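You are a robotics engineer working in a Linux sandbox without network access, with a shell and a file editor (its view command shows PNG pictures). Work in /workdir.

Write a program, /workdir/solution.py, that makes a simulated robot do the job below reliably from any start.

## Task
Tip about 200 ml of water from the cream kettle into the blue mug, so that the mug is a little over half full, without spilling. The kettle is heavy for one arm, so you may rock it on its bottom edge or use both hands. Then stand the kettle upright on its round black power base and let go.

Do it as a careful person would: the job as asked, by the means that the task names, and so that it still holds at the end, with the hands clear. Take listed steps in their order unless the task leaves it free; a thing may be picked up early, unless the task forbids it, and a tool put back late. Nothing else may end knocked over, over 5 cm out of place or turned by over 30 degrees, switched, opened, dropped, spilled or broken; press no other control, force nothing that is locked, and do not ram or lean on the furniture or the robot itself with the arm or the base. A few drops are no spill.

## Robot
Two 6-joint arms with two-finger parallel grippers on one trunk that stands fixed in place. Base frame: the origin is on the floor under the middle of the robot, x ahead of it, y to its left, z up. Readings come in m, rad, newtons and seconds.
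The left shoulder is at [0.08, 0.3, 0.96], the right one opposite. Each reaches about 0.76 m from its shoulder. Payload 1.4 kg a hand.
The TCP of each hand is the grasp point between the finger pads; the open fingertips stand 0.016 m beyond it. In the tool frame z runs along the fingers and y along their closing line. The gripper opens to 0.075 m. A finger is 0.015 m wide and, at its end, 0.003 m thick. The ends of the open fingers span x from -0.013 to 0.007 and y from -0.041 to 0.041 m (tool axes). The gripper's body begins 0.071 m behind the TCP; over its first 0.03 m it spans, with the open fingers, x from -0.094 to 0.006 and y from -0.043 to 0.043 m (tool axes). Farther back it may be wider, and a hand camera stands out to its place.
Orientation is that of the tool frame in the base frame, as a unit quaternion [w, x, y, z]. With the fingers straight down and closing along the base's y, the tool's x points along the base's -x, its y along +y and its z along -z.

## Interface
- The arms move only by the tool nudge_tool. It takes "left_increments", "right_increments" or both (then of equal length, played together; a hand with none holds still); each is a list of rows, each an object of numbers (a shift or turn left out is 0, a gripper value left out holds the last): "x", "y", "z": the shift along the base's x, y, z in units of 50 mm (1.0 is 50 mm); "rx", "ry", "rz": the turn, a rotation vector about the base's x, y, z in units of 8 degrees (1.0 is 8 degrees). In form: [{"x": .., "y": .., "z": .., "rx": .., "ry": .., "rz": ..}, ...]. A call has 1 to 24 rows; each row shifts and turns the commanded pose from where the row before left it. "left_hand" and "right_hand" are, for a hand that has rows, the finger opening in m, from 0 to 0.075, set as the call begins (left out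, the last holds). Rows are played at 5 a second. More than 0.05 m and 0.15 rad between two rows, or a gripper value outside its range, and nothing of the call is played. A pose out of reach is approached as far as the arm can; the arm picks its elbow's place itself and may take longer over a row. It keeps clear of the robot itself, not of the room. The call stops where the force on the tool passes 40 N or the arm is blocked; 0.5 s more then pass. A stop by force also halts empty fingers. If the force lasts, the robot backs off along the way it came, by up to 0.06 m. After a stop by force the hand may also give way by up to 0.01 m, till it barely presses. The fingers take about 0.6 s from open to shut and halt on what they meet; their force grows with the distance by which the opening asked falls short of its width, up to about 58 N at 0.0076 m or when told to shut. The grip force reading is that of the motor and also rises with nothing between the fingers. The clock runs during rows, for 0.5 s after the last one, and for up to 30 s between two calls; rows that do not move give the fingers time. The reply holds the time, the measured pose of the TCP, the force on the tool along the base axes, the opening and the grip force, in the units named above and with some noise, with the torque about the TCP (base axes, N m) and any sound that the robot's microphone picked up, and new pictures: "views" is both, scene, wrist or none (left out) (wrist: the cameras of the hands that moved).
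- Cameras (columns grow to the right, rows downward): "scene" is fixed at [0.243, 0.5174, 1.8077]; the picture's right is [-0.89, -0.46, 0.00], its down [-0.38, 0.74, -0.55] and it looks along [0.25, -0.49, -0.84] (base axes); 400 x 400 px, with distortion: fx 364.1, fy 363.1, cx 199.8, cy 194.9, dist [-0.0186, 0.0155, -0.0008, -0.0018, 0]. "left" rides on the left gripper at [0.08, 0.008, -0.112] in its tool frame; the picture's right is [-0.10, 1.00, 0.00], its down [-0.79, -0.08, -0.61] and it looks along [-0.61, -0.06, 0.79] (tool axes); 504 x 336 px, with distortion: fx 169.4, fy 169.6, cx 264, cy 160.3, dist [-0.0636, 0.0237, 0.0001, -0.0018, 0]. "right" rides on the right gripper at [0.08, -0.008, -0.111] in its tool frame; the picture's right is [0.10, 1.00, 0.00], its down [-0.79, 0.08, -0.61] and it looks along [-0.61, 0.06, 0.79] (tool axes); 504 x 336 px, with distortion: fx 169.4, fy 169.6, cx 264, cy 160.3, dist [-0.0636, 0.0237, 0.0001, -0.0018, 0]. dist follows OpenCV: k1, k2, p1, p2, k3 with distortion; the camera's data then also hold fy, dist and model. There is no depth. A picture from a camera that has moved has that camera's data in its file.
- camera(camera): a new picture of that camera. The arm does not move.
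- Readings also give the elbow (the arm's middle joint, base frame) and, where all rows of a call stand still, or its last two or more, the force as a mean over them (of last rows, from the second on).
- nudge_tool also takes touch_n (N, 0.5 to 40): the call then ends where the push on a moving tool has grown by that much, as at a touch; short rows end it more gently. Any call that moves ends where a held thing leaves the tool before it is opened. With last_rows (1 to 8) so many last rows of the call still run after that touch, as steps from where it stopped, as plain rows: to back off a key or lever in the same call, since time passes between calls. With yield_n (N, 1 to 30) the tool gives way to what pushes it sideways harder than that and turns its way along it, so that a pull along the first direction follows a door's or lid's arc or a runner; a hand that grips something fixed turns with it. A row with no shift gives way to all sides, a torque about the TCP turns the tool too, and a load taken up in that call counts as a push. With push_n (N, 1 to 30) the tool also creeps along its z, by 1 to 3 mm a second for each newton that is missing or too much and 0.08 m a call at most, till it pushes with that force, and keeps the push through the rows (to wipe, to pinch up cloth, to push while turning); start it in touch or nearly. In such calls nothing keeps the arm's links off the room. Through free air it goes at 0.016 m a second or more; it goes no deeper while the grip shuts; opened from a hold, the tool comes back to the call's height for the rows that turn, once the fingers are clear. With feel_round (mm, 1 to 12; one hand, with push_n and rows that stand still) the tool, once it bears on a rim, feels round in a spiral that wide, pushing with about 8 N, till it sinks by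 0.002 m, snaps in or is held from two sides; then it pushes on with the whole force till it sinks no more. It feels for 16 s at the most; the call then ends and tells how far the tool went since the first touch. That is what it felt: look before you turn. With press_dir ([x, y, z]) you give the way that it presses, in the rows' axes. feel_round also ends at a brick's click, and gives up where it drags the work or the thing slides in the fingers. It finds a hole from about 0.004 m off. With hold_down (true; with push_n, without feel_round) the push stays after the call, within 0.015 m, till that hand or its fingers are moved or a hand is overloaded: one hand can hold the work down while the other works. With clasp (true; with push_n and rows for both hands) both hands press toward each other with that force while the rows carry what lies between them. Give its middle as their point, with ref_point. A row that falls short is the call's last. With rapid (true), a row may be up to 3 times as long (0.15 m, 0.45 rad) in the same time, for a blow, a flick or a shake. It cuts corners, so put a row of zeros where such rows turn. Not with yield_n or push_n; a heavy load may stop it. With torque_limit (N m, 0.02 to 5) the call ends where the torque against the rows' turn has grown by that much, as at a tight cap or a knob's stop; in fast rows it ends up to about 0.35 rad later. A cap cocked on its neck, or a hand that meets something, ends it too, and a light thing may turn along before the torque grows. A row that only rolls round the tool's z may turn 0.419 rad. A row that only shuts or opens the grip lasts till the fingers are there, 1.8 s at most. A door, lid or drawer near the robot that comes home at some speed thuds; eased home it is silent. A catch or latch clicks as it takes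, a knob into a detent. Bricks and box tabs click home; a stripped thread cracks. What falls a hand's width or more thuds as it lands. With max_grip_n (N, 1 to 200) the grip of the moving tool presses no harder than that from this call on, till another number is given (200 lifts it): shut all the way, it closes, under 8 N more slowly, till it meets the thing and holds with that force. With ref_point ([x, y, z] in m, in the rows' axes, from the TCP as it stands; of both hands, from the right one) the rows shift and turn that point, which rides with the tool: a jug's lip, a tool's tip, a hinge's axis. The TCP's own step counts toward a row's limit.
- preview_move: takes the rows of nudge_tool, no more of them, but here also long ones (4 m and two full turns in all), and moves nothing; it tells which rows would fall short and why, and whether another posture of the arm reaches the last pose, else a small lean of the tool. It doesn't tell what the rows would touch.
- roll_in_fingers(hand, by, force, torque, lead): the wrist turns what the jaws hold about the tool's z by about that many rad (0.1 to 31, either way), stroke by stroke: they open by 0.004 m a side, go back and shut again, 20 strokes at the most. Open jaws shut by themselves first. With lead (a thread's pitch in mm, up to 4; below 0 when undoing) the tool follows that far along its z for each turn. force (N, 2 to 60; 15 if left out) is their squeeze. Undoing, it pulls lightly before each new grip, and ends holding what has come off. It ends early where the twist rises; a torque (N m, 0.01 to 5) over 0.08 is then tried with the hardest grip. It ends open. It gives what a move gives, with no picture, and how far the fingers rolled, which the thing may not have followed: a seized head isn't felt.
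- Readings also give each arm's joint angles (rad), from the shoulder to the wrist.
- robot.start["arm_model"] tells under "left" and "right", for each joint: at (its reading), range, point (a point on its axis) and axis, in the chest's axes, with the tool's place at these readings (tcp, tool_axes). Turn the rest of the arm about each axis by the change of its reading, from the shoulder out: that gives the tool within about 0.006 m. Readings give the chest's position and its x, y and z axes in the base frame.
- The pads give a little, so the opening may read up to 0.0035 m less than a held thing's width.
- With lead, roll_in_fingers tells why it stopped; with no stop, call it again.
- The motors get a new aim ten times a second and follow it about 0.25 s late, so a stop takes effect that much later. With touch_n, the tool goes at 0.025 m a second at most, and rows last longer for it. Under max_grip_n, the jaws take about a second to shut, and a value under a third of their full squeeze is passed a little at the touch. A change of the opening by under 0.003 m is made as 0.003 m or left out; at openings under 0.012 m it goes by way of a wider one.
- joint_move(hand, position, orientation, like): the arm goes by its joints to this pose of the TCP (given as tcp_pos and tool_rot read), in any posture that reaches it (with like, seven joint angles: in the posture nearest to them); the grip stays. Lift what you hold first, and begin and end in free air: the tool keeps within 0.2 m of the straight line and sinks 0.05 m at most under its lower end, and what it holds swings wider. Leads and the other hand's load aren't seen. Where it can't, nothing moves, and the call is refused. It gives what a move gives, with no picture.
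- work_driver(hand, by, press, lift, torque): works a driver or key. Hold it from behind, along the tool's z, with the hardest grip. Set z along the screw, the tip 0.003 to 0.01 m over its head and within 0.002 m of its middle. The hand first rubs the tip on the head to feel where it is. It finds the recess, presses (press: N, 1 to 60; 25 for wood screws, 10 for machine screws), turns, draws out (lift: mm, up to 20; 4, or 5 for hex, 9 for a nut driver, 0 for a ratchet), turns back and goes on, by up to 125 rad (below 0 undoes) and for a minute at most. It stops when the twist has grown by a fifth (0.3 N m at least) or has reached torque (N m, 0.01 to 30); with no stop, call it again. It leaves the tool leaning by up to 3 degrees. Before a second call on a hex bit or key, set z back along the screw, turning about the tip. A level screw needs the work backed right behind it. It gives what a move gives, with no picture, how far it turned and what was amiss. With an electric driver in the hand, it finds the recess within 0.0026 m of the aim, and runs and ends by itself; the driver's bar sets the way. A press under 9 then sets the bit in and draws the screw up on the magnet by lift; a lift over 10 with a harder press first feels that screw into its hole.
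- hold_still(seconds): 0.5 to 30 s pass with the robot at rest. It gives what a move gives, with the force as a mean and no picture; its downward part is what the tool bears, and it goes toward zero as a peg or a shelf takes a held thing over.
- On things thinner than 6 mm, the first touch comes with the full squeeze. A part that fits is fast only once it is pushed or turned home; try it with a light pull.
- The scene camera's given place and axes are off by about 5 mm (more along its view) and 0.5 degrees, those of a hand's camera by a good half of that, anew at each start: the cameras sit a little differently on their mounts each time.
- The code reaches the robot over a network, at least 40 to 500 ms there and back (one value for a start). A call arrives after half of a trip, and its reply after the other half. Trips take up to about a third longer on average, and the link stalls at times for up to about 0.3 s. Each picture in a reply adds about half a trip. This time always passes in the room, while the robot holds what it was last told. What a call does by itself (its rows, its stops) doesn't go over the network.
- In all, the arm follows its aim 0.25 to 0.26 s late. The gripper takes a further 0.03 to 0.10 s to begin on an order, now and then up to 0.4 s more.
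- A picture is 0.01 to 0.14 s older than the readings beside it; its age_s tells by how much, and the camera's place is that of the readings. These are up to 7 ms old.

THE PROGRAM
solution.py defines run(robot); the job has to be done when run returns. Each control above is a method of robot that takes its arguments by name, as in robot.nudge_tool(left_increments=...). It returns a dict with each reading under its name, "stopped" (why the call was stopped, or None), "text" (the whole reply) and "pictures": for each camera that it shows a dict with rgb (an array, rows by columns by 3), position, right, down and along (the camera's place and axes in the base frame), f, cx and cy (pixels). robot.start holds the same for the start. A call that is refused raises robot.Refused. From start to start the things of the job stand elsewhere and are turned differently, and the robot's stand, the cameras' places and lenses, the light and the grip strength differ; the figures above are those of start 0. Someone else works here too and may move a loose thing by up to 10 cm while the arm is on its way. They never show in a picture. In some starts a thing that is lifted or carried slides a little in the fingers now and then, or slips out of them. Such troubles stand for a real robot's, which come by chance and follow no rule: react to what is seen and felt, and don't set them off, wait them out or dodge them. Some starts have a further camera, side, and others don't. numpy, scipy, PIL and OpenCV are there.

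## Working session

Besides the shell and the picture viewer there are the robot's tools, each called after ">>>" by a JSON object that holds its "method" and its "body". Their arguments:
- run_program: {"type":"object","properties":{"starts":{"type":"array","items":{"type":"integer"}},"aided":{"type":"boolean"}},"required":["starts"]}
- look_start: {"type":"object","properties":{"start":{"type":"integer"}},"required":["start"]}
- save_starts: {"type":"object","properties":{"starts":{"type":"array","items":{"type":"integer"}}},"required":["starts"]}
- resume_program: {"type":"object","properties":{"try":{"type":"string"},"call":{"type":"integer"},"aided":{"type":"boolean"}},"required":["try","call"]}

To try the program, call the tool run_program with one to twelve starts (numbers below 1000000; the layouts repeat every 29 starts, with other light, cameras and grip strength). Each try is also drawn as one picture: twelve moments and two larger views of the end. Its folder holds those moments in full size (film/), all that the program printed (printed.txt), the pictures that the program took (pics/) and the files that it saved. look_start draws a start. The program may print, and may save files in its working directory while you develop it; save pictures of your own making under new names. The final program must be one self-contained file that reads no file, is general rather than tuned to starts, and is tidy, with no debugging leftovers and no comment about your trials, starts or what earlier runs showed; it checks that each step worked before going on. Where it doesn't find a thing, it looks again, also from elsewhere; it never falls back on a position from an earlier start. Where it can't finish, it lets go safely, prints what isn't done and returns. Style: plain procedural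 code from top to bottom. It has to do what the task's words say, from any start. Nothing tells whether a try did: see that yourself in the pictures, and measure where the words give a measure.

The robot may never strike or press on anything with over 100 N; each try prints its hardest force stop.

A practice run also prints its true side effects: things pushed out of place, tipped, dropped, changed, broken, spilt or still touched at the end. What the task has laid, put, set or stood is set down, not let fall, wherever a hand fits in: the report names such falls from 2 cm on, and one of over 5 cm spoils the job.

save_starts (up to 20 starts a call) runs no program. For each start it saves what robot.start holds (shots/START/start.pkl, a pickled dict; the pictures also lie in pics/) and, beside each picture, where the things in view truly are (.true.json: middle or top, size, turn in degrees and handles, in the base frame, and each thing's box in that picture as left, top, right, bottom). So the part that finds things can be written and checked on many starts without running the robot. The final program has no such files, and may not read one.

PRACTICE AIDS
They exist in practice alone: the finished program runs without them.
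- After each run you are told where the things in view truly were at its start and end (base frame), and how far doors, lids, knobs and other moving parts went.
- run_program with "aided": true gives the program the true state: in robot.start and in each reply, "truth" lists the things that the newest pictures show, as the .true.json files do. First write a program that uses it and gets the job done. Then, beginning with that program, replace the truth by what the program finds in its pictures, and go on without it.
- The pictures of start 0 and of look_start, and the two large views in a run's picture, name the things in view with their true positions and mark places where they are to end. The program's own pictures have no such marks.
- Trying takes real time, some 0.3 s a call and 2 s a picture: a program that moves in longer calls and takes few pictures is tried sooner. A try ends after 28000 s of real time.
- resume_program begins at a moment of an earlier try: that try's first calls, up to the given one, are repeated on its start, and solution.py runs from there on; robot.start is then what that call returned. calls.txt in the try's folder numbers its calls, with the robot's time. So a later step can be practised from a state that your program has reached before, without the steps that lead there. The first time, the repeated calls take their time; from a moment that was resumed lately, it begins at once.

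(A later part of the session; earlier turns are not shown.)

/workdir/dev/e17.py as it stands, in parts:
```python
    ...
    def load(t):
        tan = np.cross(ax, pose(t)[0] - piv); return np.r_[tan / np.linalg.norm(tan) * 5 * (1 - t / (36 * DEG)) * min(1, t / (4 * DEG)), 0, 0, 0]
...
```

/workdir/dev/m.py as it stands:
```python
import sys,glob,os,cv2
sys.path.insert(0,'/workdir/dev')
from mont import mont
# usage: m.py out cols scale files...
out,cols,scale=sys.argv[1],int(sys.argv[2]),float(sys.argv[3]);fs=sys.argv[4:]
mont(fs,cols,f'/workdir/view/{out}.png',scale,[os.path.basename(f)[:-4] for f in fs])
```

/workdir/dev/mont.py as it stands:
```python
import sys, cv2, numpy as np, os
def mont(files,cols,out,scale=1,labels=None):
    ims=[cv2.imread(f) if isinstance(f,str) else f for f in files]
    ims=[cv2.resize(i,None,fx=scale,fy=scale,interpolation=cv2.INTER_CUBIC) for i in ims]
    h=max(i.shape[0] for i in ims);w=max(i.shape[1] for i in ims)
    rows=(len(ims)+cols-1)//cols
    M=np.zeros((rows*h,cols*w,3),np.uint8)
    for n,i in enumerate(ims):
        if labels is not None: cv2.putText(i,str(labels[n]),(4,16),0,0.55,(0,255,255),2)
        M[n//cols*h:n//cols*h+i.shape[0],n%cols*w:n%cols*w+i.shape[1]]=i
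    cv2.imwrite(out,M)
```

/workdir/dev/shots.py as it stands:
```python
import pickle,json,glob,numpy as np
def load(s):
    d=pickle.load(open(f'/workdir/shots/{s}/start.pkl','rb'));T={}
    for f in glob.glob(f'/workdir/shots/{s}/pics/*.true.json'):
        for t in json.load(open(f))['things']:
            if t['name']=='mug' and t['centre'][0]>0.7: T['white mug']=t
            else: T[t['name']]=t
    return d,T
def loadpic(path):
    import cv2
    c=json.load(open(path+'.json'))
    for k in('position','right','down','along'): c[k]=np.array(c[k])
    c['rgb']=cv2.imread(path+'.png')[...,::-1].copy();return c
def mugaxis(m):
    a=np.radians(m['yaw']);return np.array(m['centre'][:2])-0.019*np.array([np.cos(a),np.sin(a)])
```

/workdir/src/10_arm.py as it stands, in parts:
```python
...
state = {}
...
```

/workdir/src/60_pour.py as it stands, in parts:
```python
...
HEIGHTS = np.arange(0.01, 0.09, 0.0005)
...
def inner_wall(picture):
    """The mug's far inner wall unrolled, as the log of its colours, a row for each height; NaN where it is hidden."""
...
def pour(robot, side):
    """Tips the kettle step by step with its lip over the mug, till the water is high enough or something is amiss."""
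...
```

View /workdir/runs/059_start17/film.png

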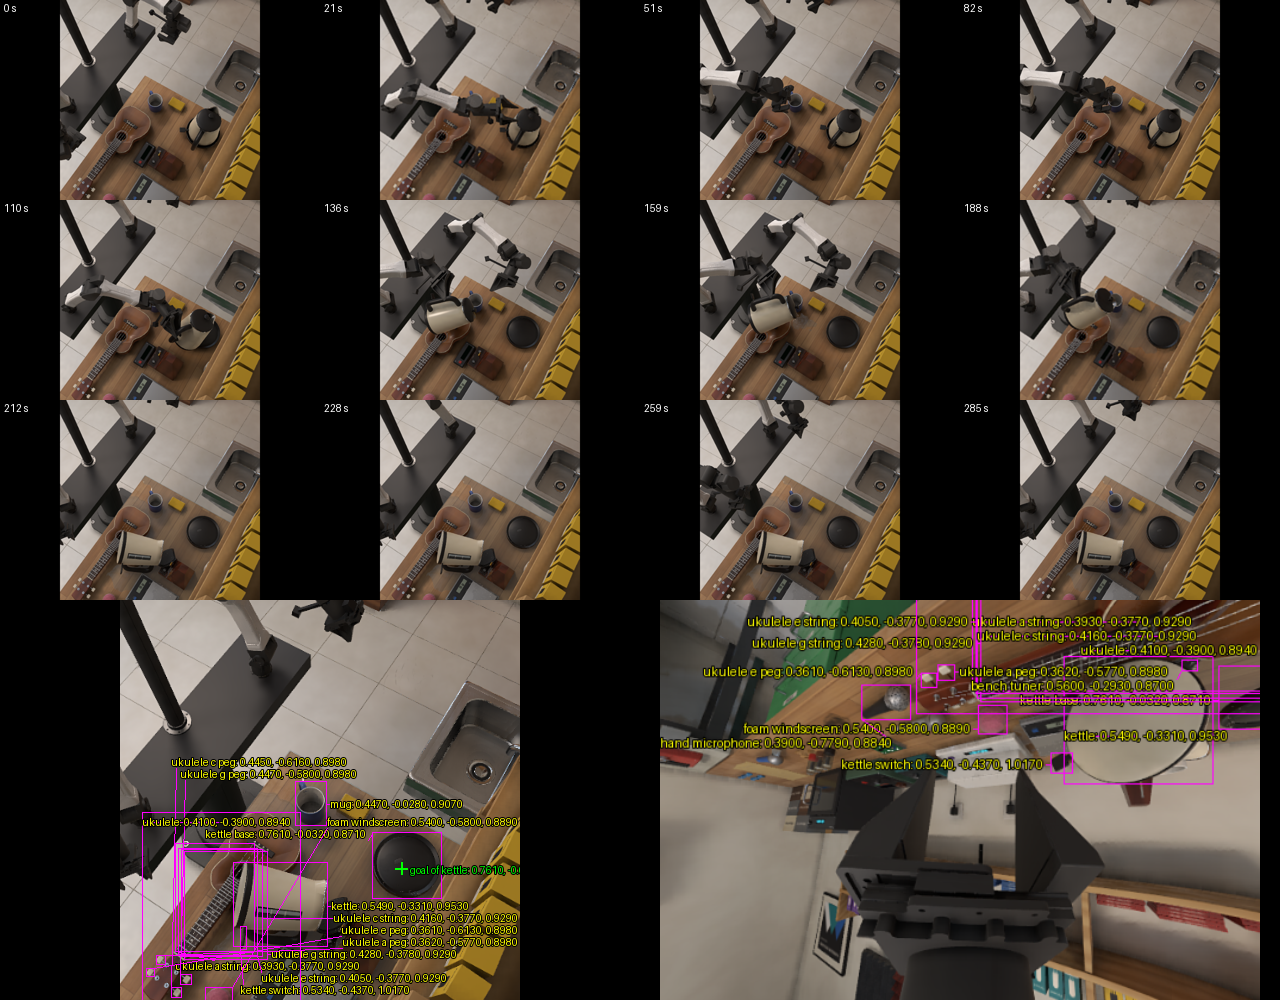

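```bash
cd /workdir; grep -v "fit.*standing_\|fit.*tipped" runs/059_start2/log.txt | cut -c1-200; echo; grep -v "fit.*standing_\|fit.*tipped" runs/059_start0/log.txt | cut -c1-200
```

```text
  fit0 fingers le[0.0 0.0 0.0 0.0 0.0 0.0]q0.91/1.00 d[]
  fit1 fingers ri[0.0 0.0 0.0 0.0 0.0 0.0]q0.80/1.00 d[]
knob spare 21 turn -41 #19 t38 e[2 4 1] r[-0 -0 0] w22.1 lag7 F[-7 3 0] K[0.772 0.090] y-45 t0 B[0.772 0.090] y-45
turned #20 t42 e[0 -1 1] r[-0 -1 -0] w21.9 lag9 F[-12 1 0] K[0.770 0.087] y-79 t0 B[0.772 0.090] y-45
knob spare 18 turn -41 #37 t79 e[2 3 4] r[-0 -0 0] w22.1 lag10 F[-2 2 0] K[0.770 0.087] y-79 t0 B[0.772 0.090] y-45
turned #38 t83 e[1 2 5] r[-0 -1 1] w21.9 lag14 F[-18 2 -0] K[0.767 0.087] y-115 t0 B[0.772 0.090] y-45
knob spare 20 turn -24 #55 t122 e[2 3 1] r[0 -0 0] w21.9 lag7 F[-4 1 -0] K[0.767 0.087] y-115 t0 B[0.772 0.090] y-45
turned #56 t125 e[2 0 2] r[-0 -1 1] w21.9 lag10 F[-5 0 -0] K[0.767 0.085] y-134 t0 B[0.771 0.089] y-47
handle #86 t191 e[1 2 -3] r[-2 2 1] w25.9 lag5 F[-5 2 1] K[0.770 0.084] y-135 t0 B[0.771 0.089] y-47
  fit13 kettle_in le[0.6 1.2 0.3 3.3 0.6 -1.0]q0.66/0.37 d[-4 2 -1 -10 -15 13]
  fit14 resting_k siq0.65/0.98 scq0.83/0.57 d[16 -5 1 -1 3 4 -10]
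down (array([ 0.005, -0.003]), np.float64(0.0030649461284796994)) #96 t211 e[-7 -4 4] r[-1 1 -1] w23.2 lag7 F[3 0 -0] K[0.779 0.074] y-139 t0 B[0.775 0.077] y-37
    true [40.8 -0.2 0.1] true-held [21 -11 0][0.8 -1.4 0.5] toe [23 -6 1] toe on base [81 -5 0]
  fit15 resting_k siq0.68/0.98 scq0.83/0.59 d[14 -3 27 2 1 1 -1]
down (array([0.002, 0.001]), np.float64(0.0018786356445914597)) #103 t224 e[-1 -7 3] r[-1 0 -1] w23.0 lag6 F[6 -1 2] K[0.776 0.078] y-138 t0 B[0.775 0.077] y-37
    true [42.5 0.0 0.2] true-held [20 -8 1][2.0 -0.9 1.1] toe [20 -3 1] toe on base [82 0 -0]
  fit16 resting_k siq0.66/1.00 scq0.75/1.00 d[-0 0 -6 1 3 0 -0]
handle #142 t303 e[-1 2 -2] r[-2 3 0] w25.9 lag6 F[-5 3 -0] K[0.778 0.077] y-138 t0 B[0.775 0.077] y-37
  fit22 kettle_in le[0.7 1.4 0.2 3.3 0.4 -1.0]q0.61/0.38 d[-1 1 -1 14 3 4]
  fit23 resting_k siq0.66/0.96 scq0.84/0.56 d[9 5 11 -0 3 0 -0]
down (array([0.004, 0.001]), np.float64(0.003367631275323596)) #151 t318 e[-1 -2 -4] r[-1 2 -0] w23.5 lag10 F[7 -1 0] K[0.779 0.077] y-139 t0 B[0.775 0.076] y-37
    true [40.7 0.1 -0.0] true-held [10 -2 11][0.1 -1.9 -0.1] toe [16 2 11] toe on base [83 -2 -0]
  fit24 resting_k siq0.66/1.00 scq0.75/1.00 d[-0 -1 -13 -1 0 -0 -0]
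handle #188 t398 e[-1 1 -2] r[-1 2 0] w25.9 lag5 F[-6 3 0] K[0.781 0.075] y-140 t1 B[0.775 0.076] y-37
  fit30 kettle_in le[0.6 1.4 0.1 3.4 0.5 -0.9]q0.61/0.35 d[-4 0 -2 -12 -25 18]
walked #192 t406 e[12 11 -11] r[1 -1 2] w24.6 lag71 F[8 -2 -7] K[0.716 0.070] y-159 t18 B[0.778 0.077] y-37
    true [20.7 17.7 2.3] true-held [15 -1 7][0.5 -2.5 1.5] toe [21 6 4] toe on base [-15 20 -2]
lifted #194 t411 e[-1 2 7] r[0 -2 0] w23.0 lag76 F[3 -1 -13] K[0.475 0.117] y-173 t36 B[0.778 0.077] y-37
    true [4.2 36.0 4.3] true-held [9 -13 -11][-4.5 2.6 4.4] toe [-0 7 -5] toe on base [-298 71 213]
  fit31 kettle_in le[0.6 1.4 0.1 3.4 0.5 -0.9]q0.47/0.22 d[2 0 2 -2 -15 19]
pour #202 t50.0 seen47.2 lip[-3 -3 247] lev-1.0 w23.0 true[-8 -27 236]
pour #206 t55.0 seen54.5 lip[-12 -7 200] lev-1.0 w23.0 true[-13 -11 195]
pour #210 t55.0 seen56.8 lip[-16 -4 188] lev-1.0 w23.0 true[-16 -3 186]
pour #214 t60.0 seen60.4 lip[-16 -2 188] lev-1.0 w22.7 true[-16 -3 192]
pour #218 t62.0 seen61.0 lip[-12 -1 185] lev-1.0 w22.7 true[-11 -0 185]
pour #222 t64.0 seen64.4 lip[-15 -1 174] lev-1.0 w22.7 true[-15 -1 174]
pour #226 t66.0 seen66.4 lip[-13 -1 168] lev-1.0 w22.7 true[-13 -1 169]
pour #230 t68.0 seen67.9 lip[-12 -1 163] lev22.5 w22.7 true[-12 -2 164]
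pour #234 t69.3 seen69.1 lip[-12 -3 161] lev-1.0 w23.0 true[-12 5 160]
pour #238 t70.6 seen70.0 lip[-12 3 156] lev-1.0 w23.0 true[-11 6 157]
pour #242 t71.9 seen69.6 lip[-8 1 158] lev-1.0 w23.0 true[-7 1 159]
pour #246 t72.7 seen72.1 lip[-16 2 139] lev-1.0 w23.0 true[-16 2 139]
pour #250 t73.2 seen73.6 lip[-15 1 142] lev-1.0 w23.0 true[-14 1 144]
pour #254 t73.7 seen73.5 lip[-14 1 143] lev-1.0 w23.0 true[-13 1 144]
  fit68 kettle_in le[0.6 1.4 0.1 3.4 0.5 -0.9]q0.43/0.22 d[1 1 1 -58 -31 17]
  fit69 bare_base scq0.78/1.00 d[0 -0]
  fit70 bare_base scq0.78/1.00 d[-0 -0]
landed #264 t486 e[5 5 3] r[0 -1 1] w23.0 lag48 F[-10 2 -6] K[0.755 0.059] y-167 t25 B[0.778 0.077] y-37
    true [9.3 24.1 7.6] true-held [20 -42 -14][-9.8 3.6 7.7] toe [2 -9 -8] toe on base [5 2 -1]
  fit71 resting_k siq0.60/0.98 scq0.77/0.57 d[7 -5 -96 13 86 3 -1]
down (array([ 0.008, -0.004]), np.float64(0.08695885938214983)) #269 t495 e[1 2 9] r[-1 -2 0] w23.0 lag5 F[4 -1 -1] K[0.795 0.067] y-145 t6 B[0.782 0.076] y-36
    true [34.3 1.0 5.5] true-held [36 -30 -6][-6.5 1.5 7.2] toe [17 -13 -5] toe on base [84 -5 6]
  fit72 resting_k siq0.67/0.97 scq0.80/0.59 d[14 -10 -50 -0 16 1 0]
down (array([0.006, 0.001]), np.float64(0.015864212025533685)) #275 t505 e[5 5 1] r[-1 -1 1] w23.0 lag9 F[6 -0 -2] K[0.789 0.075] y-143 t1 B[0.782 0.077] y-37
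    true [36.9 0.0 0.7] true-held [30 -21 -2][-4.5 0.5 1.8] toe [25 -18 -2] toe on base [85 -5 1]
  fit73 resting_k siq0.65/0.98 scq0.83/0.58 d[17 -8 -31 0 2 -0 0]
down (array([0.002, 0.001]), np.float64(0.0016606502475168116)) #282 t518 e[8 4 -1] r[-1 -0 1] w23.0 lag11 F[10 -2 2] K[0.785 0.076] y-142 t0 B[0.782 0.077] y-37
    true [38.5 -0.1 0.0] true-held [29 -18 2][-3.7 -0.3 0.9] toe [28 -15 2] toe on base [82 -2 0]
  fit74 resting_k siq0.66/1.00 scq0.75/1.00 d[-0 -0 -10 -0 1 -0 -0]

  fit0 fingers le[0.0 0.0 0.0 0.0 0.0 0.0]q0.92/1.00 d[]
  fit1 fingers ri[0.0 0.0 0.0 0.0 0.0 0.0]q0.82/1.00 d[]
knob spare 23 turn -47 #19 t43 e[1 -0 2] r[-0 -0 -0] w22.9 lag7 F[-9 2 -0] K[0.772 0.161] y-45 t0 B[0.772 0.161] y-45
turned #20 t47 e[-2 -5 2] r[-0 -1 -1] w22.9 lag8 F[-9 -0 -1] K[0.770 0.157] y-93 t0 B[0.772 0.161] y-45
knob spare 19 turn -41 #37 t87 e[0 0 3] r[0 -1 -0] w22.9 lag9 F[-8 1 -0] K[0.770 0.157] y-93 t0 B[0.772 0.161] y-45
turned #38 t91 e[-1 -1 3] r[-0 -1 -0] w22.9 lag10 F[-8 -0 -1] K[0.769 0.156] y-133 t0 B[0.772 0.161] y-45
handle #66 t155 e[1 -1 -0] r[-2 1 0] w22.9 lag5 F[-6 2 2] K[0.768 0.155] y-132 t0 B[0.772 0.161] y-45
  fit11 kettle_in le[0.5 0.3 -1.0 0.5 -1.6 -0.2]q0.66/0.38 d[0 -1 0 -6 -7 -6]
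walked #70 t163 e[11 10 -7] r[2 -2 3] w22.9 lag69 F[3 -1 -7] K[0.703 0.143] y-153 t19 B[0.772 0.161] y-45
    true [27.1 18.8 1.0] true-held [-5 6 -2][0.7 -0.3 0.6] toe [-5 8 -2] toe on base [-27 18 -2]
lifted #72 t168 e[-4 -1 5] r[0 -1 -0] w22.9 lag85 F[0 -1 -16] K[0.486 0.157] y-166 t34 B[0.772 0.161] y-45
    true [14.0 33.9 0.5] true-held [-4 2 -3][0.2 0.3 0.7] toe [-5 3 -2] toe on base [-273 66 213]
  fit12 kettle_in le[0.5 0.3 -1.0 0.5 -1.6 -0.2]q0.65/0.31 d[3 -1 2 -32 -14 11]
pour #79 t50.0 seen47.4 lip[-5 -3 247] lev-1.0 w22.9 true[-11 -9 237]
pour #82 t55.0 seen53.9 lip[-9 -1 203] lev-1.0 w22.9 true[-15 -6 194]
pour #85 t60.0 seen60.4 lip[-16 1 184] lev25.5 w22.9 true[-21 -3 175]
pour #88 t61.3 seen60.7 lip[-11 2 184] lev25.0 w22.9 true[-16 -3 176]
pour #91 t62.6 seen61.9 lip[-11 -1 182] lev26.5 w22.9 true[-17 -6 174]
pour #94 t63.9 seen64.0 lip[-14 -1 175] lev26.0 w22.9 true[-19 -5 167]
pour #97 t65.2 seen65.6 lip[-21 0 168] lev24.5 w22.9 true[-21 -5 160]
pour #100 t66.5 seen66.8 lip[-14 -0 166] lev26.0 w22.9 true[-15 -5 158]
pour #103 t67.8 seen66.0 lip[-12 -1 166] lev25.0 w22.9 true[-15 -6 147]
pour #106 t69.1 seen67.4 lip[-13 1 162] lev23.0 w22.9 true[-15 -7 144]
pour #109 t70.4 seen69.7 lip[-16 2 156] lev23.0 w22.9 true[-17 -5 139]
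pour #112 t71.7 seen71.2 lip[-18 2 151] lev26.0 w22.9 true[-18 -5 134]
pour #115 t73.0 seen73.0 lip[-18 -0 146] lev-1.0 w22.9 true[-19 -7 129]
pour #118 t74.3 seen74.3 lip[-19 1 143] lev-1.0 w22.9 true[-19 -6 128]
pour #121 t75.6 seen75.1 lip[-16 1 143] lev-1.0 w22.9 true[-15 -7 128]
pour #124 t76.1 seen74.7 lip[-13 -1 143] lev-1.0 w22.9 true[-12 -9 128]
pour #127 t76.6 seen76.3 lip[-17 1 129] lev-1.0 w22.9 true[-16 -9 115]
  fit61 kettle_in le[0.5 0.3 -1.0 0.5 -1.6 -0.2]q0.71/0.32 d[0 -0 0 12 -5 -4]
  fit62 bare_base scq0.71/1.00 d[-0 -0]
  fit63 bare_base scq0.73/0.94 d[-0 -0]
landed #137 t248 e[6 1 3] r[0 -1 1] w22.9 lag51 F[2 1 -3] K[0.742 0.147] y-156 t22 B[0.772 0.161] y-45
    true [23.8 21.9 1.7] true-held [-8 0 -11][-0.5 1.4 2.0] toe [-14 5 -9] toe on base [2 3 -3]
  fit64 resting_k scq0.78/0.67 d[-3 2 19 -0 -17 0 1]
down (array([0.003, 0.003]), np.float64(0.016725635787368427)) #141 t256 e[4 3 5] r[-1 -2 1] w22.9 lag7 F[9 -1 -1] K[0.773 0.164] y-132 t0 B[0.772 0.161] y-45
    true [47.5 -0.1 0.0] true-held [-5 4 -6][0.2 0.4 1.6] toe [-10 6 -6] toe on base [84 1 0]
  fit65 resting_k scq0.81/1.00 d[-1 0 -5 -4 -12 -0 0]
```

```bash
cd /workdir; python - <<'E'
import json,glob
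for f in sorted(glob.glob('shots/17/**/*.true.json',recursive=True)):
    d=json.load(open(f))
    for t in (d if isinstance(d,list) else d.get('things',d)):
        if 'metro' in t['name']: print(f[-25:],{k:v for k,v in t.items() if k!='box'})
E
cat dev/t3.py dev/t4.py; sed -n 95,125p runs/059_start2/calls.txt | cut -c1-200
```

```text
exec(open('/workdir/dev/vis.py').read())
for f in ('40_take','50_carry'): exec(open(f'/workdir/src/{f}.py').read())
def DEBUG_SAY(*a): pass
TELL=DEBUG_SAY
S=pickle.load(open(f'/workdir/runs/{sys.argv[1]}/states.pkl','rb')); state.update(pickle.loads(S[int(sys.argv[2])])); state.setdefault('weight',14.)
side=state['arm']
class R:
    def nudge_tool(s,**k): print('rows',len(k[side+'_increments'])); return state['reply']
mug=state['mug']; sp=pouring_way(side,mug); w=pouring_values(mug,sp,45*DEG,0.06)
carry0=carry
def carry(robot,side,poses,shares=1.0,**k):
    carry0(robot,side,poses,shares)
    for pose,sh in zip(poses,np.broadcast_to(shares,len(poses))):
        q,spare=joints_to(side,*hand_on(*pose)); g=give(side,q,resting_load(*pose,sh)); aim=q+DROOP+g
        print(np.round(q/DEG,1),np.round(g/DEG,1),f'spare{spare*1000:.0f} lag{np.linalg.norm(pose_for(side,aim)[0]-pose_for(side,q)[0])*1000:.0f}','toe',np.round((pose[0]+pose[1]@TOE)*1000),np.round(lip_values(*pose)[3:]/DEG))
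    return True
lift_kettle(R(),side,w)
exec(open('/workdir/dev/vis.py').read())
for run in sys.argv[1:]:
    S=pickle.load(open(f'/workdir/runs/{run}/states.pkl','rb')); print(run)
    last=None
    for k in sorted(S)[-7:]:
        r=pickle.loads(S[k])['reply']
        if r['clock']==last: continue
        last=r['clock']; print(k,r['clock'],np.round(np.array(r['left_joint angles'])/DEG,1),r['left_force'],r['left_moment'],r['stopped'])
    print(r['text'][:700] if run==sys.argv[-1] else '')
95 211.4 s camera
96 212.3 s camera
97 214.6 s nudge_tool
98 218.6 s nudge_tool
99 220.8 s hold_still
100 223.8 s nudge_tool
101 223.9 s camera
102 224.2 s camera
103 225.0 s camera
104 226.3 s nudge_tool
105 228.2 s nudge_tool
106 231.1 s nudge_tool
107 233.2 s nudge_tool
108 238.7 s nudge_tool
109 240.0 s nudge_tool
110 240.1 s camera
111 240.3 s camera
112 244.9 s nudge_tool
113 246.1 s nudge_tool
114 247.4 s nudge_tool
115 248.6 s nudge_tool
116 248.8 s camera
117 249.5 s camera
118 254.5 s nudge_tool
119 254.6 s camera
120 265.8 s nudge_tool
121 267.0 s nudge_tool
122 268.3 s nudge_tool
123 268.4 s camera
124 268.7 s camera
125 268.9 s camera
```

```bash
cd /workdir; cat dev/lv.py; cat dev/vis.py | head -30; python dev/lv.py 8 059_start0 059_start2 059_start10
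```

```text
exec(open('/workdir/dev/vis.py').read())
for f in ('40_take','50_carry','60_pour'): exec(open(f'/workdir/src/{f}.py').read())
def crop(pic,z=4):
    cam=true_camera(pic,state['errors']); u=project(cam,np.r_[state['mug'][:2],0.955]+np.vstack([ring(0.055,0,8),ring(0.02,0.04,4)])); lo=np.maximum(u.min(0),0).astype(int); hi=u.max(0).astype(int)
    return cv2.resize(pic['rgb'][lo[1]:hi[1],lo[0]:hi[0],::-1],(260,260),interpolation=cv2.INTER_CUBIC)
if __name__=='__main__':
  ims=[];names=[]
  for run in sys.argv[2:]:
    log=pickle.load(open(f'/workdir/runs/{run}/pour.pkl','rb')); n=int(sys.argv[1])
    for i in np.linspace(max(len(log)-11,0),len(log)-1,n).round().astype(int):
        pic,state['mug'],state['errors'],seen,tv=log[i][:5]
        w=np.nan_to_num(np.exp(inner_wall(pic))-10); w=np.clip(w*200/np.percentile(w,98),0,255)[::-1,:,::-1].astype(np.uint8)
        ims.append(np.vstack([crop(pic),cv2.resize(w,(260,240),interpolation=cv2.INTER_NEAREST)])); names.append(f'{run[4:]} {i}')
  mont(ims,int(sys.argv[1]),'/workdir/view/a.png',1,names)
import sys,glob,pickle,json,os; sys.path.insert(0,'/workdir/dev')
for f in sorted(glob.glob('/workdir/src/[1-3]*.py')): exec(compile(open(f).read(),f,'exec'))
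from shots import load,loadpic
from mont import mont
np.set_printoptions(precision=4,suppress=True,linewidth=170)
def tk(T):
    k=T['kettle'];a=k['yaw']*DEG;return np.r_[np.array(k['centre'][:2])-0.0315*unit(a)[:2],wrap(a+np.pi),0,0]
def tm(T):
    k=T['mug'];a=k['yaw']*DEG;return np.r_[np.array(k['centre'][:2])-0.019*unit(a)[:2],a]
def wristpic(path,width=0.075):
    "a saved wrist picture; the hand's pose is rebuilt from the camera's"
    c=loadpic(path);side=path.split('_')[-1];sg=1 if side=='left' else -1
    M=np.array([[-0.10*sg,1,0],[-0.79,-0.08*sg,-0.61],[-0.61,-0.06*sg,0.79]]).T
    u,_,v=np.linalg.svd(np.c_[c['right'],c['down'],c['along']]@M.T);R=u@v
    p=c['position']-R@[0.08,0.008*sg,-0.112];q=Rotation.from_matrix(R).as_quat()
    other='right' if sg==1 else 'left'
    state['reply']={side+'_tcp_pos':p,side+'_tool_rot':q[[3,0,1,2]],side+'_grip_width':width,other+'_tcp_pos':[0.0,-0.7*sg,0.8],other+'_tool_rot':[0,0,1,0],other+'_grip_width':0.075}
    return prepare(c,side)
def overlay(pic,model,values,s=3,margin=14,mask=False):
    im=pic['rgb'][...,::-1].copy()
    if mask: im[pic['layers'][...,2]<0.5,2]=120
    im=cv2.resize(im,None,fx=s,fy=s,interpolation=cv2.INTER_CUBIC)
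    px,n,k,_=outline_in(pic,model,values);u=(px+0.5)*s-0.5
    for x,kk in zip(u,k): cv2.circle(im,tuple(np.round(x*16).astype(int).tolist()),16,[(0,255,0),(0,255,255),(0,0,255)][int(kk)],-1,cv2.LINE_AA,4)
    a=np.maximum(u.min(0)-margin*s,0).astype(int);b=(u.max(0)+margin*s).astype(int)
    return im[a[1]:b[1],a[0]:b[0]].copy()
def reset(): state['errors'],state['doubt']=np.zeros(48),np.diag(np.r_[HAND_DOUBT,HAND_DOUBT,FIXED_DOUBT,FIXED_DOUBT]**2)
reset()
LAST={}
def DEBUG_FIT(*a): LAST['fit']=a
```

View /workdir/view/a.png

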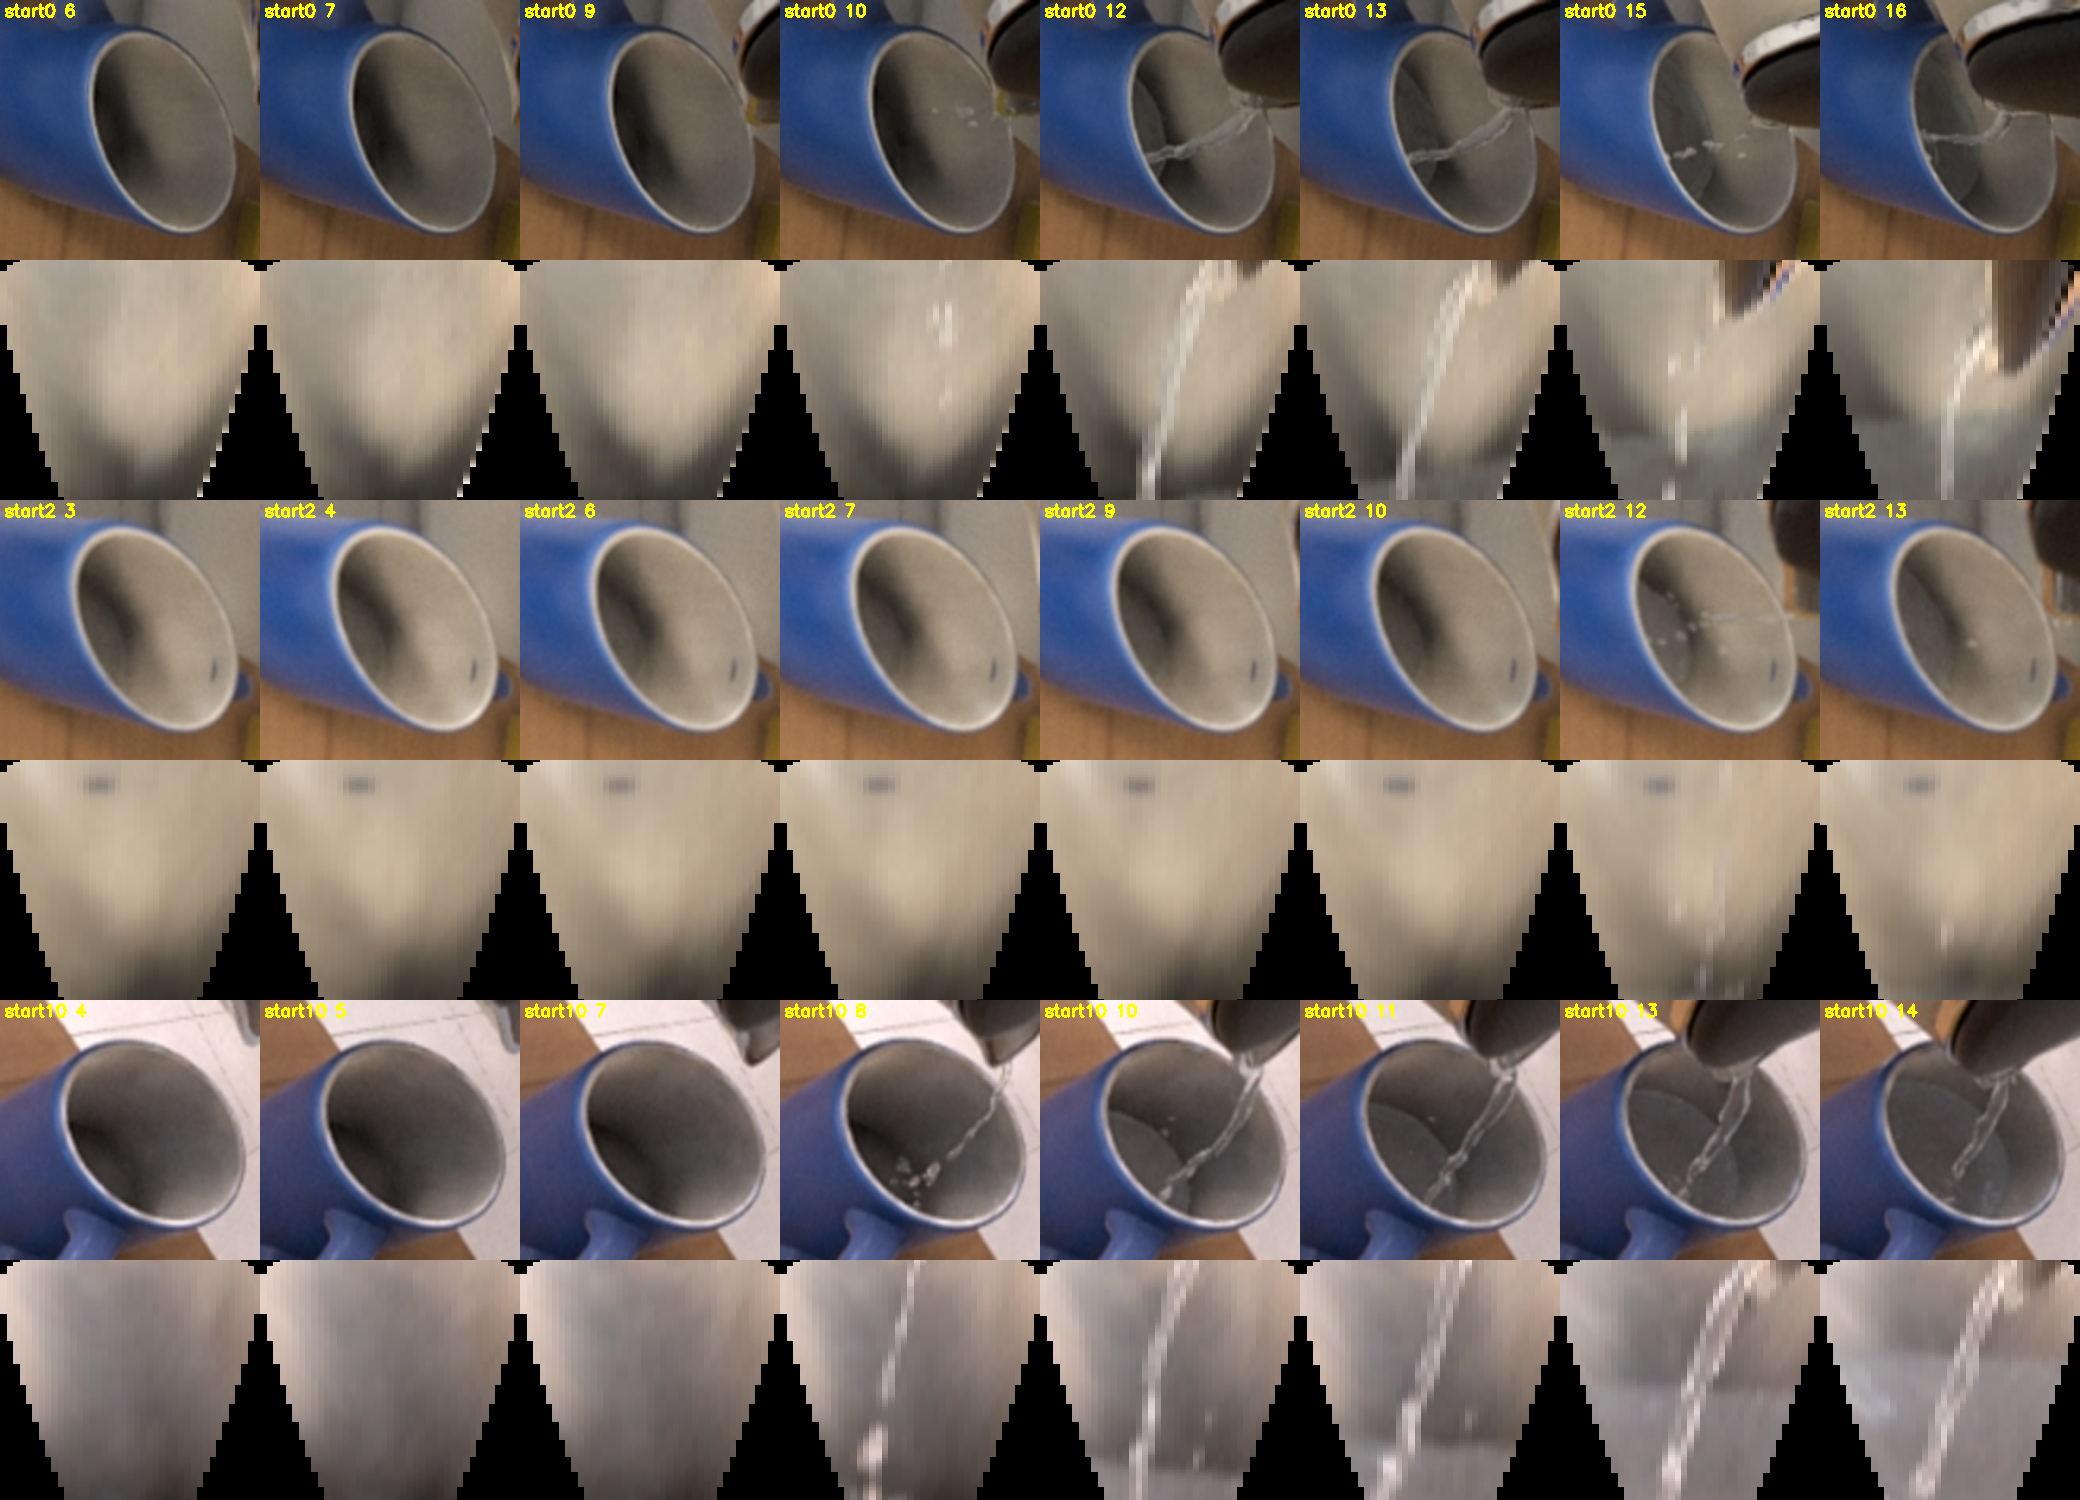

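```bash
cd /workdir; cat > dev/lv2.py <<'E'
exec(open('/workdir/dev/lv.py').read().split("if __name__")[0])
def walls(run):
    log=pickle.load(open(f'/workdir/runs/{run}/pour.pkl','rb')); W=[]
    for e in log:
        pic,state['mug'],state['errors']=e[:3]
        W.append(np.exp(inner_wall(pic))-10)
    return np.array(W),log
if __name__=='__main__':
  ims=[];names=[];n=int(sys.argv[1])
  for run in sys.argv[2:]:
    W,log=walls(run); dry=W[3]
    for i in range(len(W)-n,len(W)):
        d=np.nan_to_num(W[i]-dry); d-=np.median(d[120:],axis=(0,1))*0
        ims.append(cv2.resize(np.clip(128+4*d,0,255)[::-1,:,::-1].astype(np.uint8),(205,240),interpolation=cv2.INTER_NEAREST)); names.append(f'{run[4:]} {i}')
    w=W[-1]
    for c in (10,20,30):
        print(run,c,' | '.join(f"{HEIGHTS[h]*1000:.0f}: {np.round(dry[h,c]).astype(int)}>{np.round(w[h,c]).astype(int)}" for h in (20,40,60,80,110) if np.isfinite(w[h,c,0])))
  mont(ims,n,'/workdir/view/a.png',1,names)
E
python dev/lv2.py 8 059_start0 059_start2 059_start10 059_start17
```

```text
059_start0 10 20: [65 59 52]>[56 54 50] | 30: [65 61 53]>[56 54 51] | 40: [74 69 63]>[44 41 38] | 50: [88 82 74]>[67 64 57] | 65: [90 84 75]>[80 74 66]
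059_start0 20 20: [48 44 40]>[85 83 80] | 30: [78 71 63]>[95 94 88] | 40: [97 89 77]>[111 107 100] | 50: [106  98  86]>[105  97  89] | 65: [102  94  85]>[100  92  82]
059_start0 30 20: [37 33 30]>[55 53 49] | 30: [55 50 44]>[61 59 55] | 40: [86 79 68]>[83 78 69] | 50: [104  95  82]>[94 85 75] | 65: [100  92  81]>[51 40 32]
059_start2 10 20: [118 107  90]>[104  93  80] | 30: [129 114  97]>[108  96  83] | 40: [136 121 102]>[116 103  87] | 50: [151 135 116]>[126 114  98] | 65: [168 153 132]>[135 123 108]
059_start2 20 20: [87 78 66]>[72 65 57] | 30: [123 108  93]>[119 106  94] | 40: [159 142 122]>[142 126 109] | 50: [172 155 134]>[152 137 119] | 65: [174 159 138]>[149 135 118]
059_start2 30 20: [70 63 53]>[65 57 50] | 30: [103  93  80]>[100  90  78] | 40: [136 121 103]>[128 114  98] | 50: [150 135 113]>[142 124 107] | 65: [156 140 119]>[149 133 113]
059_start10 10 20: [60 55 54]>[75 71 71] | 30: [72 67 66]>[74 69 70] | 40: [89 81 78]>[91 88 92] | 50: [98 90 88]>[81 79 80] | 65: [104  97  95]>[73 69 69]
059_start10 20 20: [58 53 52]>[67 62 64] | 30: [66 61 60]>[80 74 74] | 40: [70 66 65]>[98 91 92] | 50: [76 70 71]>[93 88 90] | 65: [84 78 77]>[65 59 59]
059_start10 30 20: [50 45 42]>[69 63 64] | 30: [63 57 54]>[72 67 67] | 40: [72 64 61]>[75 70 71] | 50: [80 73 69]>[78 73 74] | 65: [96 87 82]>[73 65 63]
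059_start17 10 20: [45 40 35]>[47 42 36] | 30: [56 50 44]>[55 49 42] | 40: [64 58 50]>[61 55 48] | 50: [68 62 54]>[66 59 51] | 65: [73 65 57]>[74 66 57]
059_start17 20 20: [49 45 41]>[49 45 41] | 30: [57 52 47]>[57 53 47] | 40: [70 65 57]>[71 65 58] | 50: [89 81 72]>[89 81 72] | 65: [104  94  82]>[101  92  81]
059_start17 30 20: [79 73 64]>[78 72 64] | 30: [95 87 76]>[96 87 76] | 40: [106  97  85]>[107  98  86] | 50: [114 104  91]>[116 105  93] | 65: [126 115 101]>[123 112  98]
```

View /workdir/view/a.png

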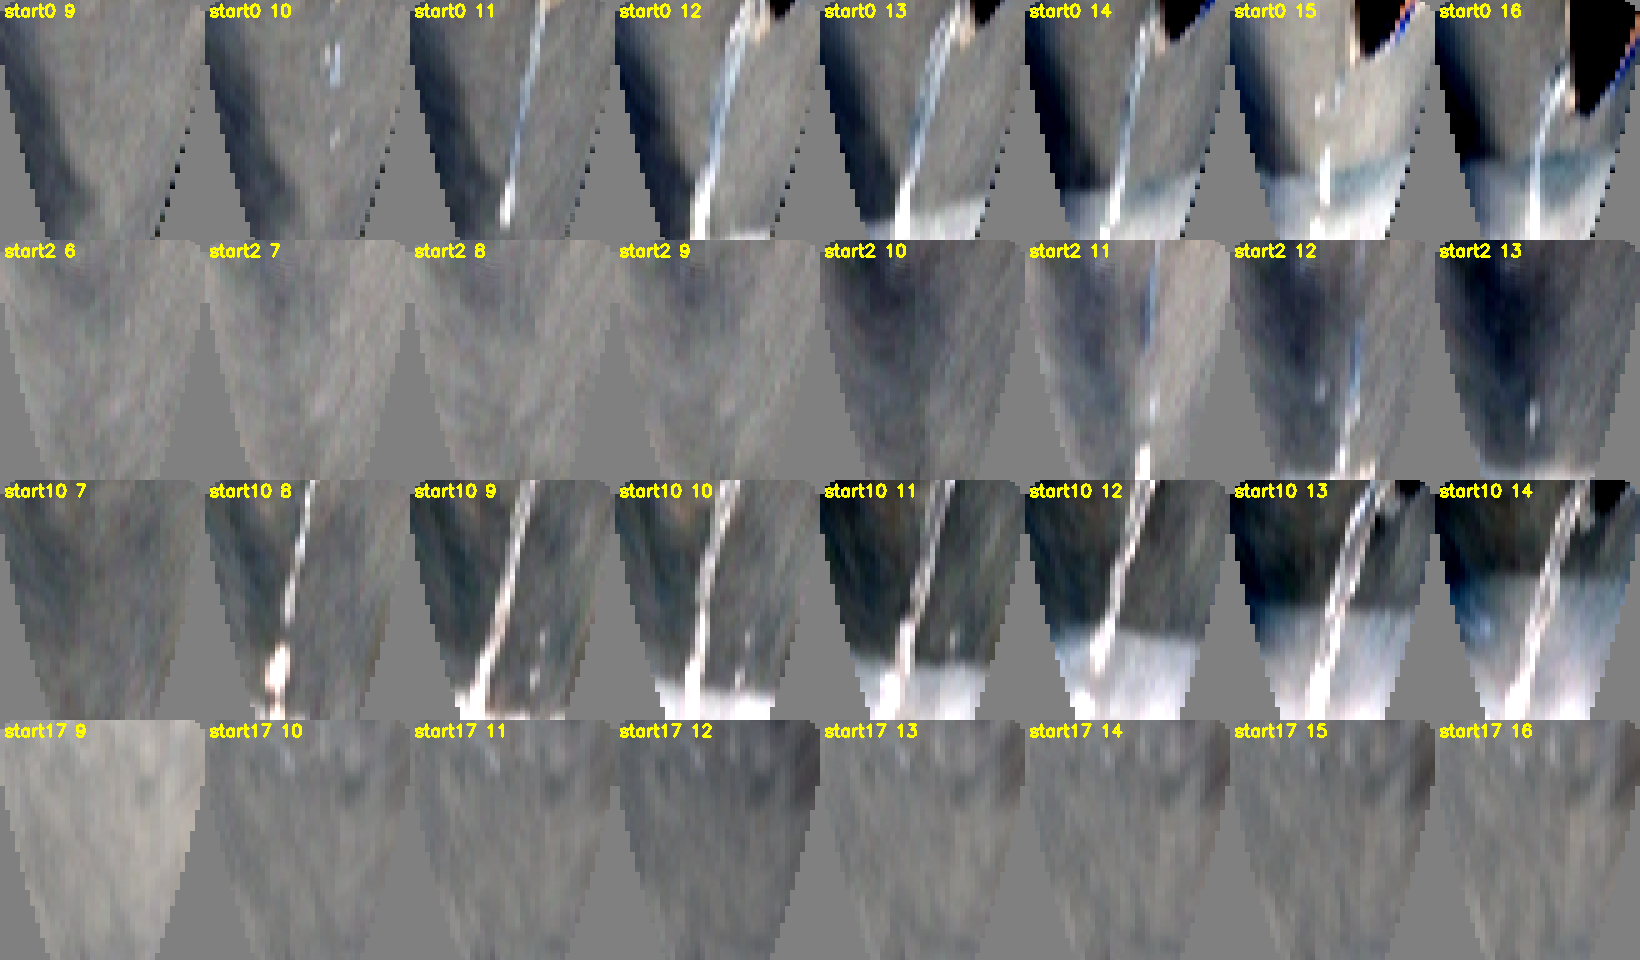

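```bash
cd /workdir; grep "fit.*standing_\|fit.*tipped" runs/059_start0/log.txt | cut -c1-200 | sed -n '7,20p;46,60p'; ls runs/059_start0 | tr '\n' ' '; python dev/m.py a 4 1 runs/059_start0/fit07_right.jpg runs/059_start0/fit13_right.jpg runs/059_start0/fit14_right.jpg runs/059_start0/fit59_scene.jpg runs/059_start0/fit59_right.jpg runs/059_start0/fit54_right.jpg 2>&1 | tail -1
```

```text
  fit8 standing_ scq0.87/1.00 ri[-0.3 -1.0 -0.0 -0.9 -1.0 -2.1]q0.60/0.71 d[1 0 0]
  fit9 standing_ scq0.80/0.95 le[0.2 0.2 -1.3 0.7 -1.6 -0.3]q0.82/0.86 d[0 -0 -3 1 2] err[4 -5]-0
  fit10 standing_ scq0.76/0.72 le[0.5 0.3 -1.0 0.5 -1.6 -0.2]q0.78/0.73 d[0 -1 -12 0 2] err[4 -4]0
  fit13 standing_ scq0.98/0.32 ri[-0.3 -1.0 0.1 -0.9 -0.9 -2.3]q0.56/0.71 d[1 0 -0]
  fit14 standing_ ri[-0.3 -1.0 0.1 -0.9 -0.9 -2.3]q0.58/0.68 d[-0 0 -0]
  fit15 tipped_ke ri[-0.3 -1.0 0.1 -0.9 -0.9 -2.3]q0.31/0.33 scq0.52/0.17 d[-2 -2 -4 4 -10 3]
  fit16 tipped_ke scq0.94/0.16 d[-5 2 -1 -4 -15 5]
  fit17 standing_ ri[-0.3 -1.0 0.1 -0.9 -0.9 -2.3]q0.57/0.68 d[0 0 -0]
  fit18 tipped_ke ri[-0.3 -1.0 0.1 -0.9 -0.9 -2.3]q0.49/0.34 scq0.38/0.17 d[3 -4 -7 6 25 -0]
  fit19 standing_ ri[-0.3 -1.0 0.1 -0.9 -0.9 -2.3]q0.58/0.67 d[0 -0 -0]
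  fit20 tipped_ke ri[-0.3 -1.0 0.1 -0.9 -0.9 -2.3]q0.23/0.29 scq0.94/0.21 d[-0 2 2 -2 -37 15]
  fit21 tipped_ke scq0.96/0.21 d[-4 1 -1 -11 -7 2]
  fit22 standing_ ri[-0.3 -1.0 0.1 -0.9 -0.9 -2.3]q0.58/0.66 d[0 0 -0]
  fit23 tipped_ke ri[-0.3 -1.0 0.1 -0.9 -0.9 -2.3]q0.23/0.31 scq0.95/0.21 d[-1 3 5 -7 -33 17]
  fit49 tipped_ke ri[-0.3 -1.0 0.1 -0.9 -0.9 -2.3]q0.30/0.38 scq0.87/0.28 d[6 -4 5 -13 -49 15]
  fit50 tipped_ke scq0.99/0.28 d[-0 0 -0 4 0 -2]
  fit51 standing_ ri[-0.3 -1.0 0.1 -0.9 -0.9 -2.3]q0.58/0.66 d[0 -0 -0]
  fit52 tipped_ke ri[-0.3 -1.0 0.1 -0.9 -0.9 -2.3]q0.15/0.37 scq0.97/0.28 d[4 -2 1 3 -25 1]
  fit53 tipped_ke scq0.96/0.28 d[0 0 -0 -1 2 3]
  fit54 standing_ ri[-0.3 -1.0 0.1 -0.9 -0.9 -2.3]q0.55/0.66 d[0 -0 -0]
  fit55 tipped_ke ri[-0.3 -1.0 0.1 -0.9 -0.9 -2.3]q0.23/0.41 scq0.96/0.29 d[4 -6 -9 17 -22 12]
  fit56 tipped_ke scq0.98/0.29 d[-0 0 -0 -3 3 1]
  fit57 standing_ ri[-0.3 -1.0 0.1 -0.9 -0.9 -2.3]q0.50/0.66 d[0 -0 -0]
  fit58 tipped_ke ri[-0.3 -1.0 0.1 -0.9 -0.9 -2.3]q0.35/0.46 scq0.90/0.29 d[5 -5 -10 31 -18 10]
  fit59 tipped_ke scq0.97/0.29 d[-0 0 -0 -0 3 1]
  fit60 standing_ ri[-0.3 -1.0 0.1 -0.9 -0.9 -2.3]q0.53/0.66 d[-0 -0 -0]
calls.txt film film.png fit00_left.jpg fit01_right.jpg fit02_left.jpg fit02_scene.jpg fit03_left.jpg fit03_scene.jpg fit04_left.jpg fit04_scene.jpg fit05_left.jpg fit05_scene.jpg fit06_left.jpg fit06_scene.jpg fit07_right.jpg fit07_scene.jpg fit08_right.jpg fit08_scene.jpg fit09_left.jpg fit09_scene.jpg fit10_left.jpg fit10_scene.jpg fit11_left.jpg fit12_left.jpg fit13_right.jpg fit13_scene.jpg fit14_right.jpg fit15_right.jpg fit15_scene.jpg fit16_scene.jpg fit17_right.jpg fit18_right.jpg fit18_scene.jpg fit19_right.jpg fit22_right.jpg fit24_scene.jpg fit25_right.jpg fit28_right.jpg fit29_right.jpg fit29_scene.jpg fit31_right.jpg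 fit34_right.jpg fit36_right.jpg fit39_right.jpg fit42_right.jpg fit44_scene.jpg fit45_right.jpg fit48_right.jpg fit49_right.jpg fit49_scene.jpg fit51_right.jpg fit54_right.jpg fit57_right.jpg fit59_scene.jpg fit60_right.jpg fit61_left.jpg fit62_scene.jpg fit63_scene.jpg fit64_scene.jpg fit65_scene.jpg log.txt pics pour.pkl printed.txt solution.py states.pkl 
```

```bash
cd /workdir; R=runs/059_start0; python dev/m.py a 4 1 $R/fit07_right.jpg $R/fit13_right.jpg $R/fit54_right.jpg $R/fit49_right.jpg $R/fit49_scene.jpg $R/fit59_scene.jpg $R/fit13_scene.jpg $R/fit07_scene.jpg; ls $R/pics | tail -20 | tr '\n' ' '
```

```text
143_right.json 143_right.png 144_scene.json 144_scene.png 146_right.json 146_right.png 151_left.json 151_left.png 152_scene.json 152_scene.png 155_scene.json 155_scene.png 157_scene.json 157_scene.png 160_scene.json 160_scene.png 161_scene.json 161_scene.png 169_scene.json 169_scene.png 
```

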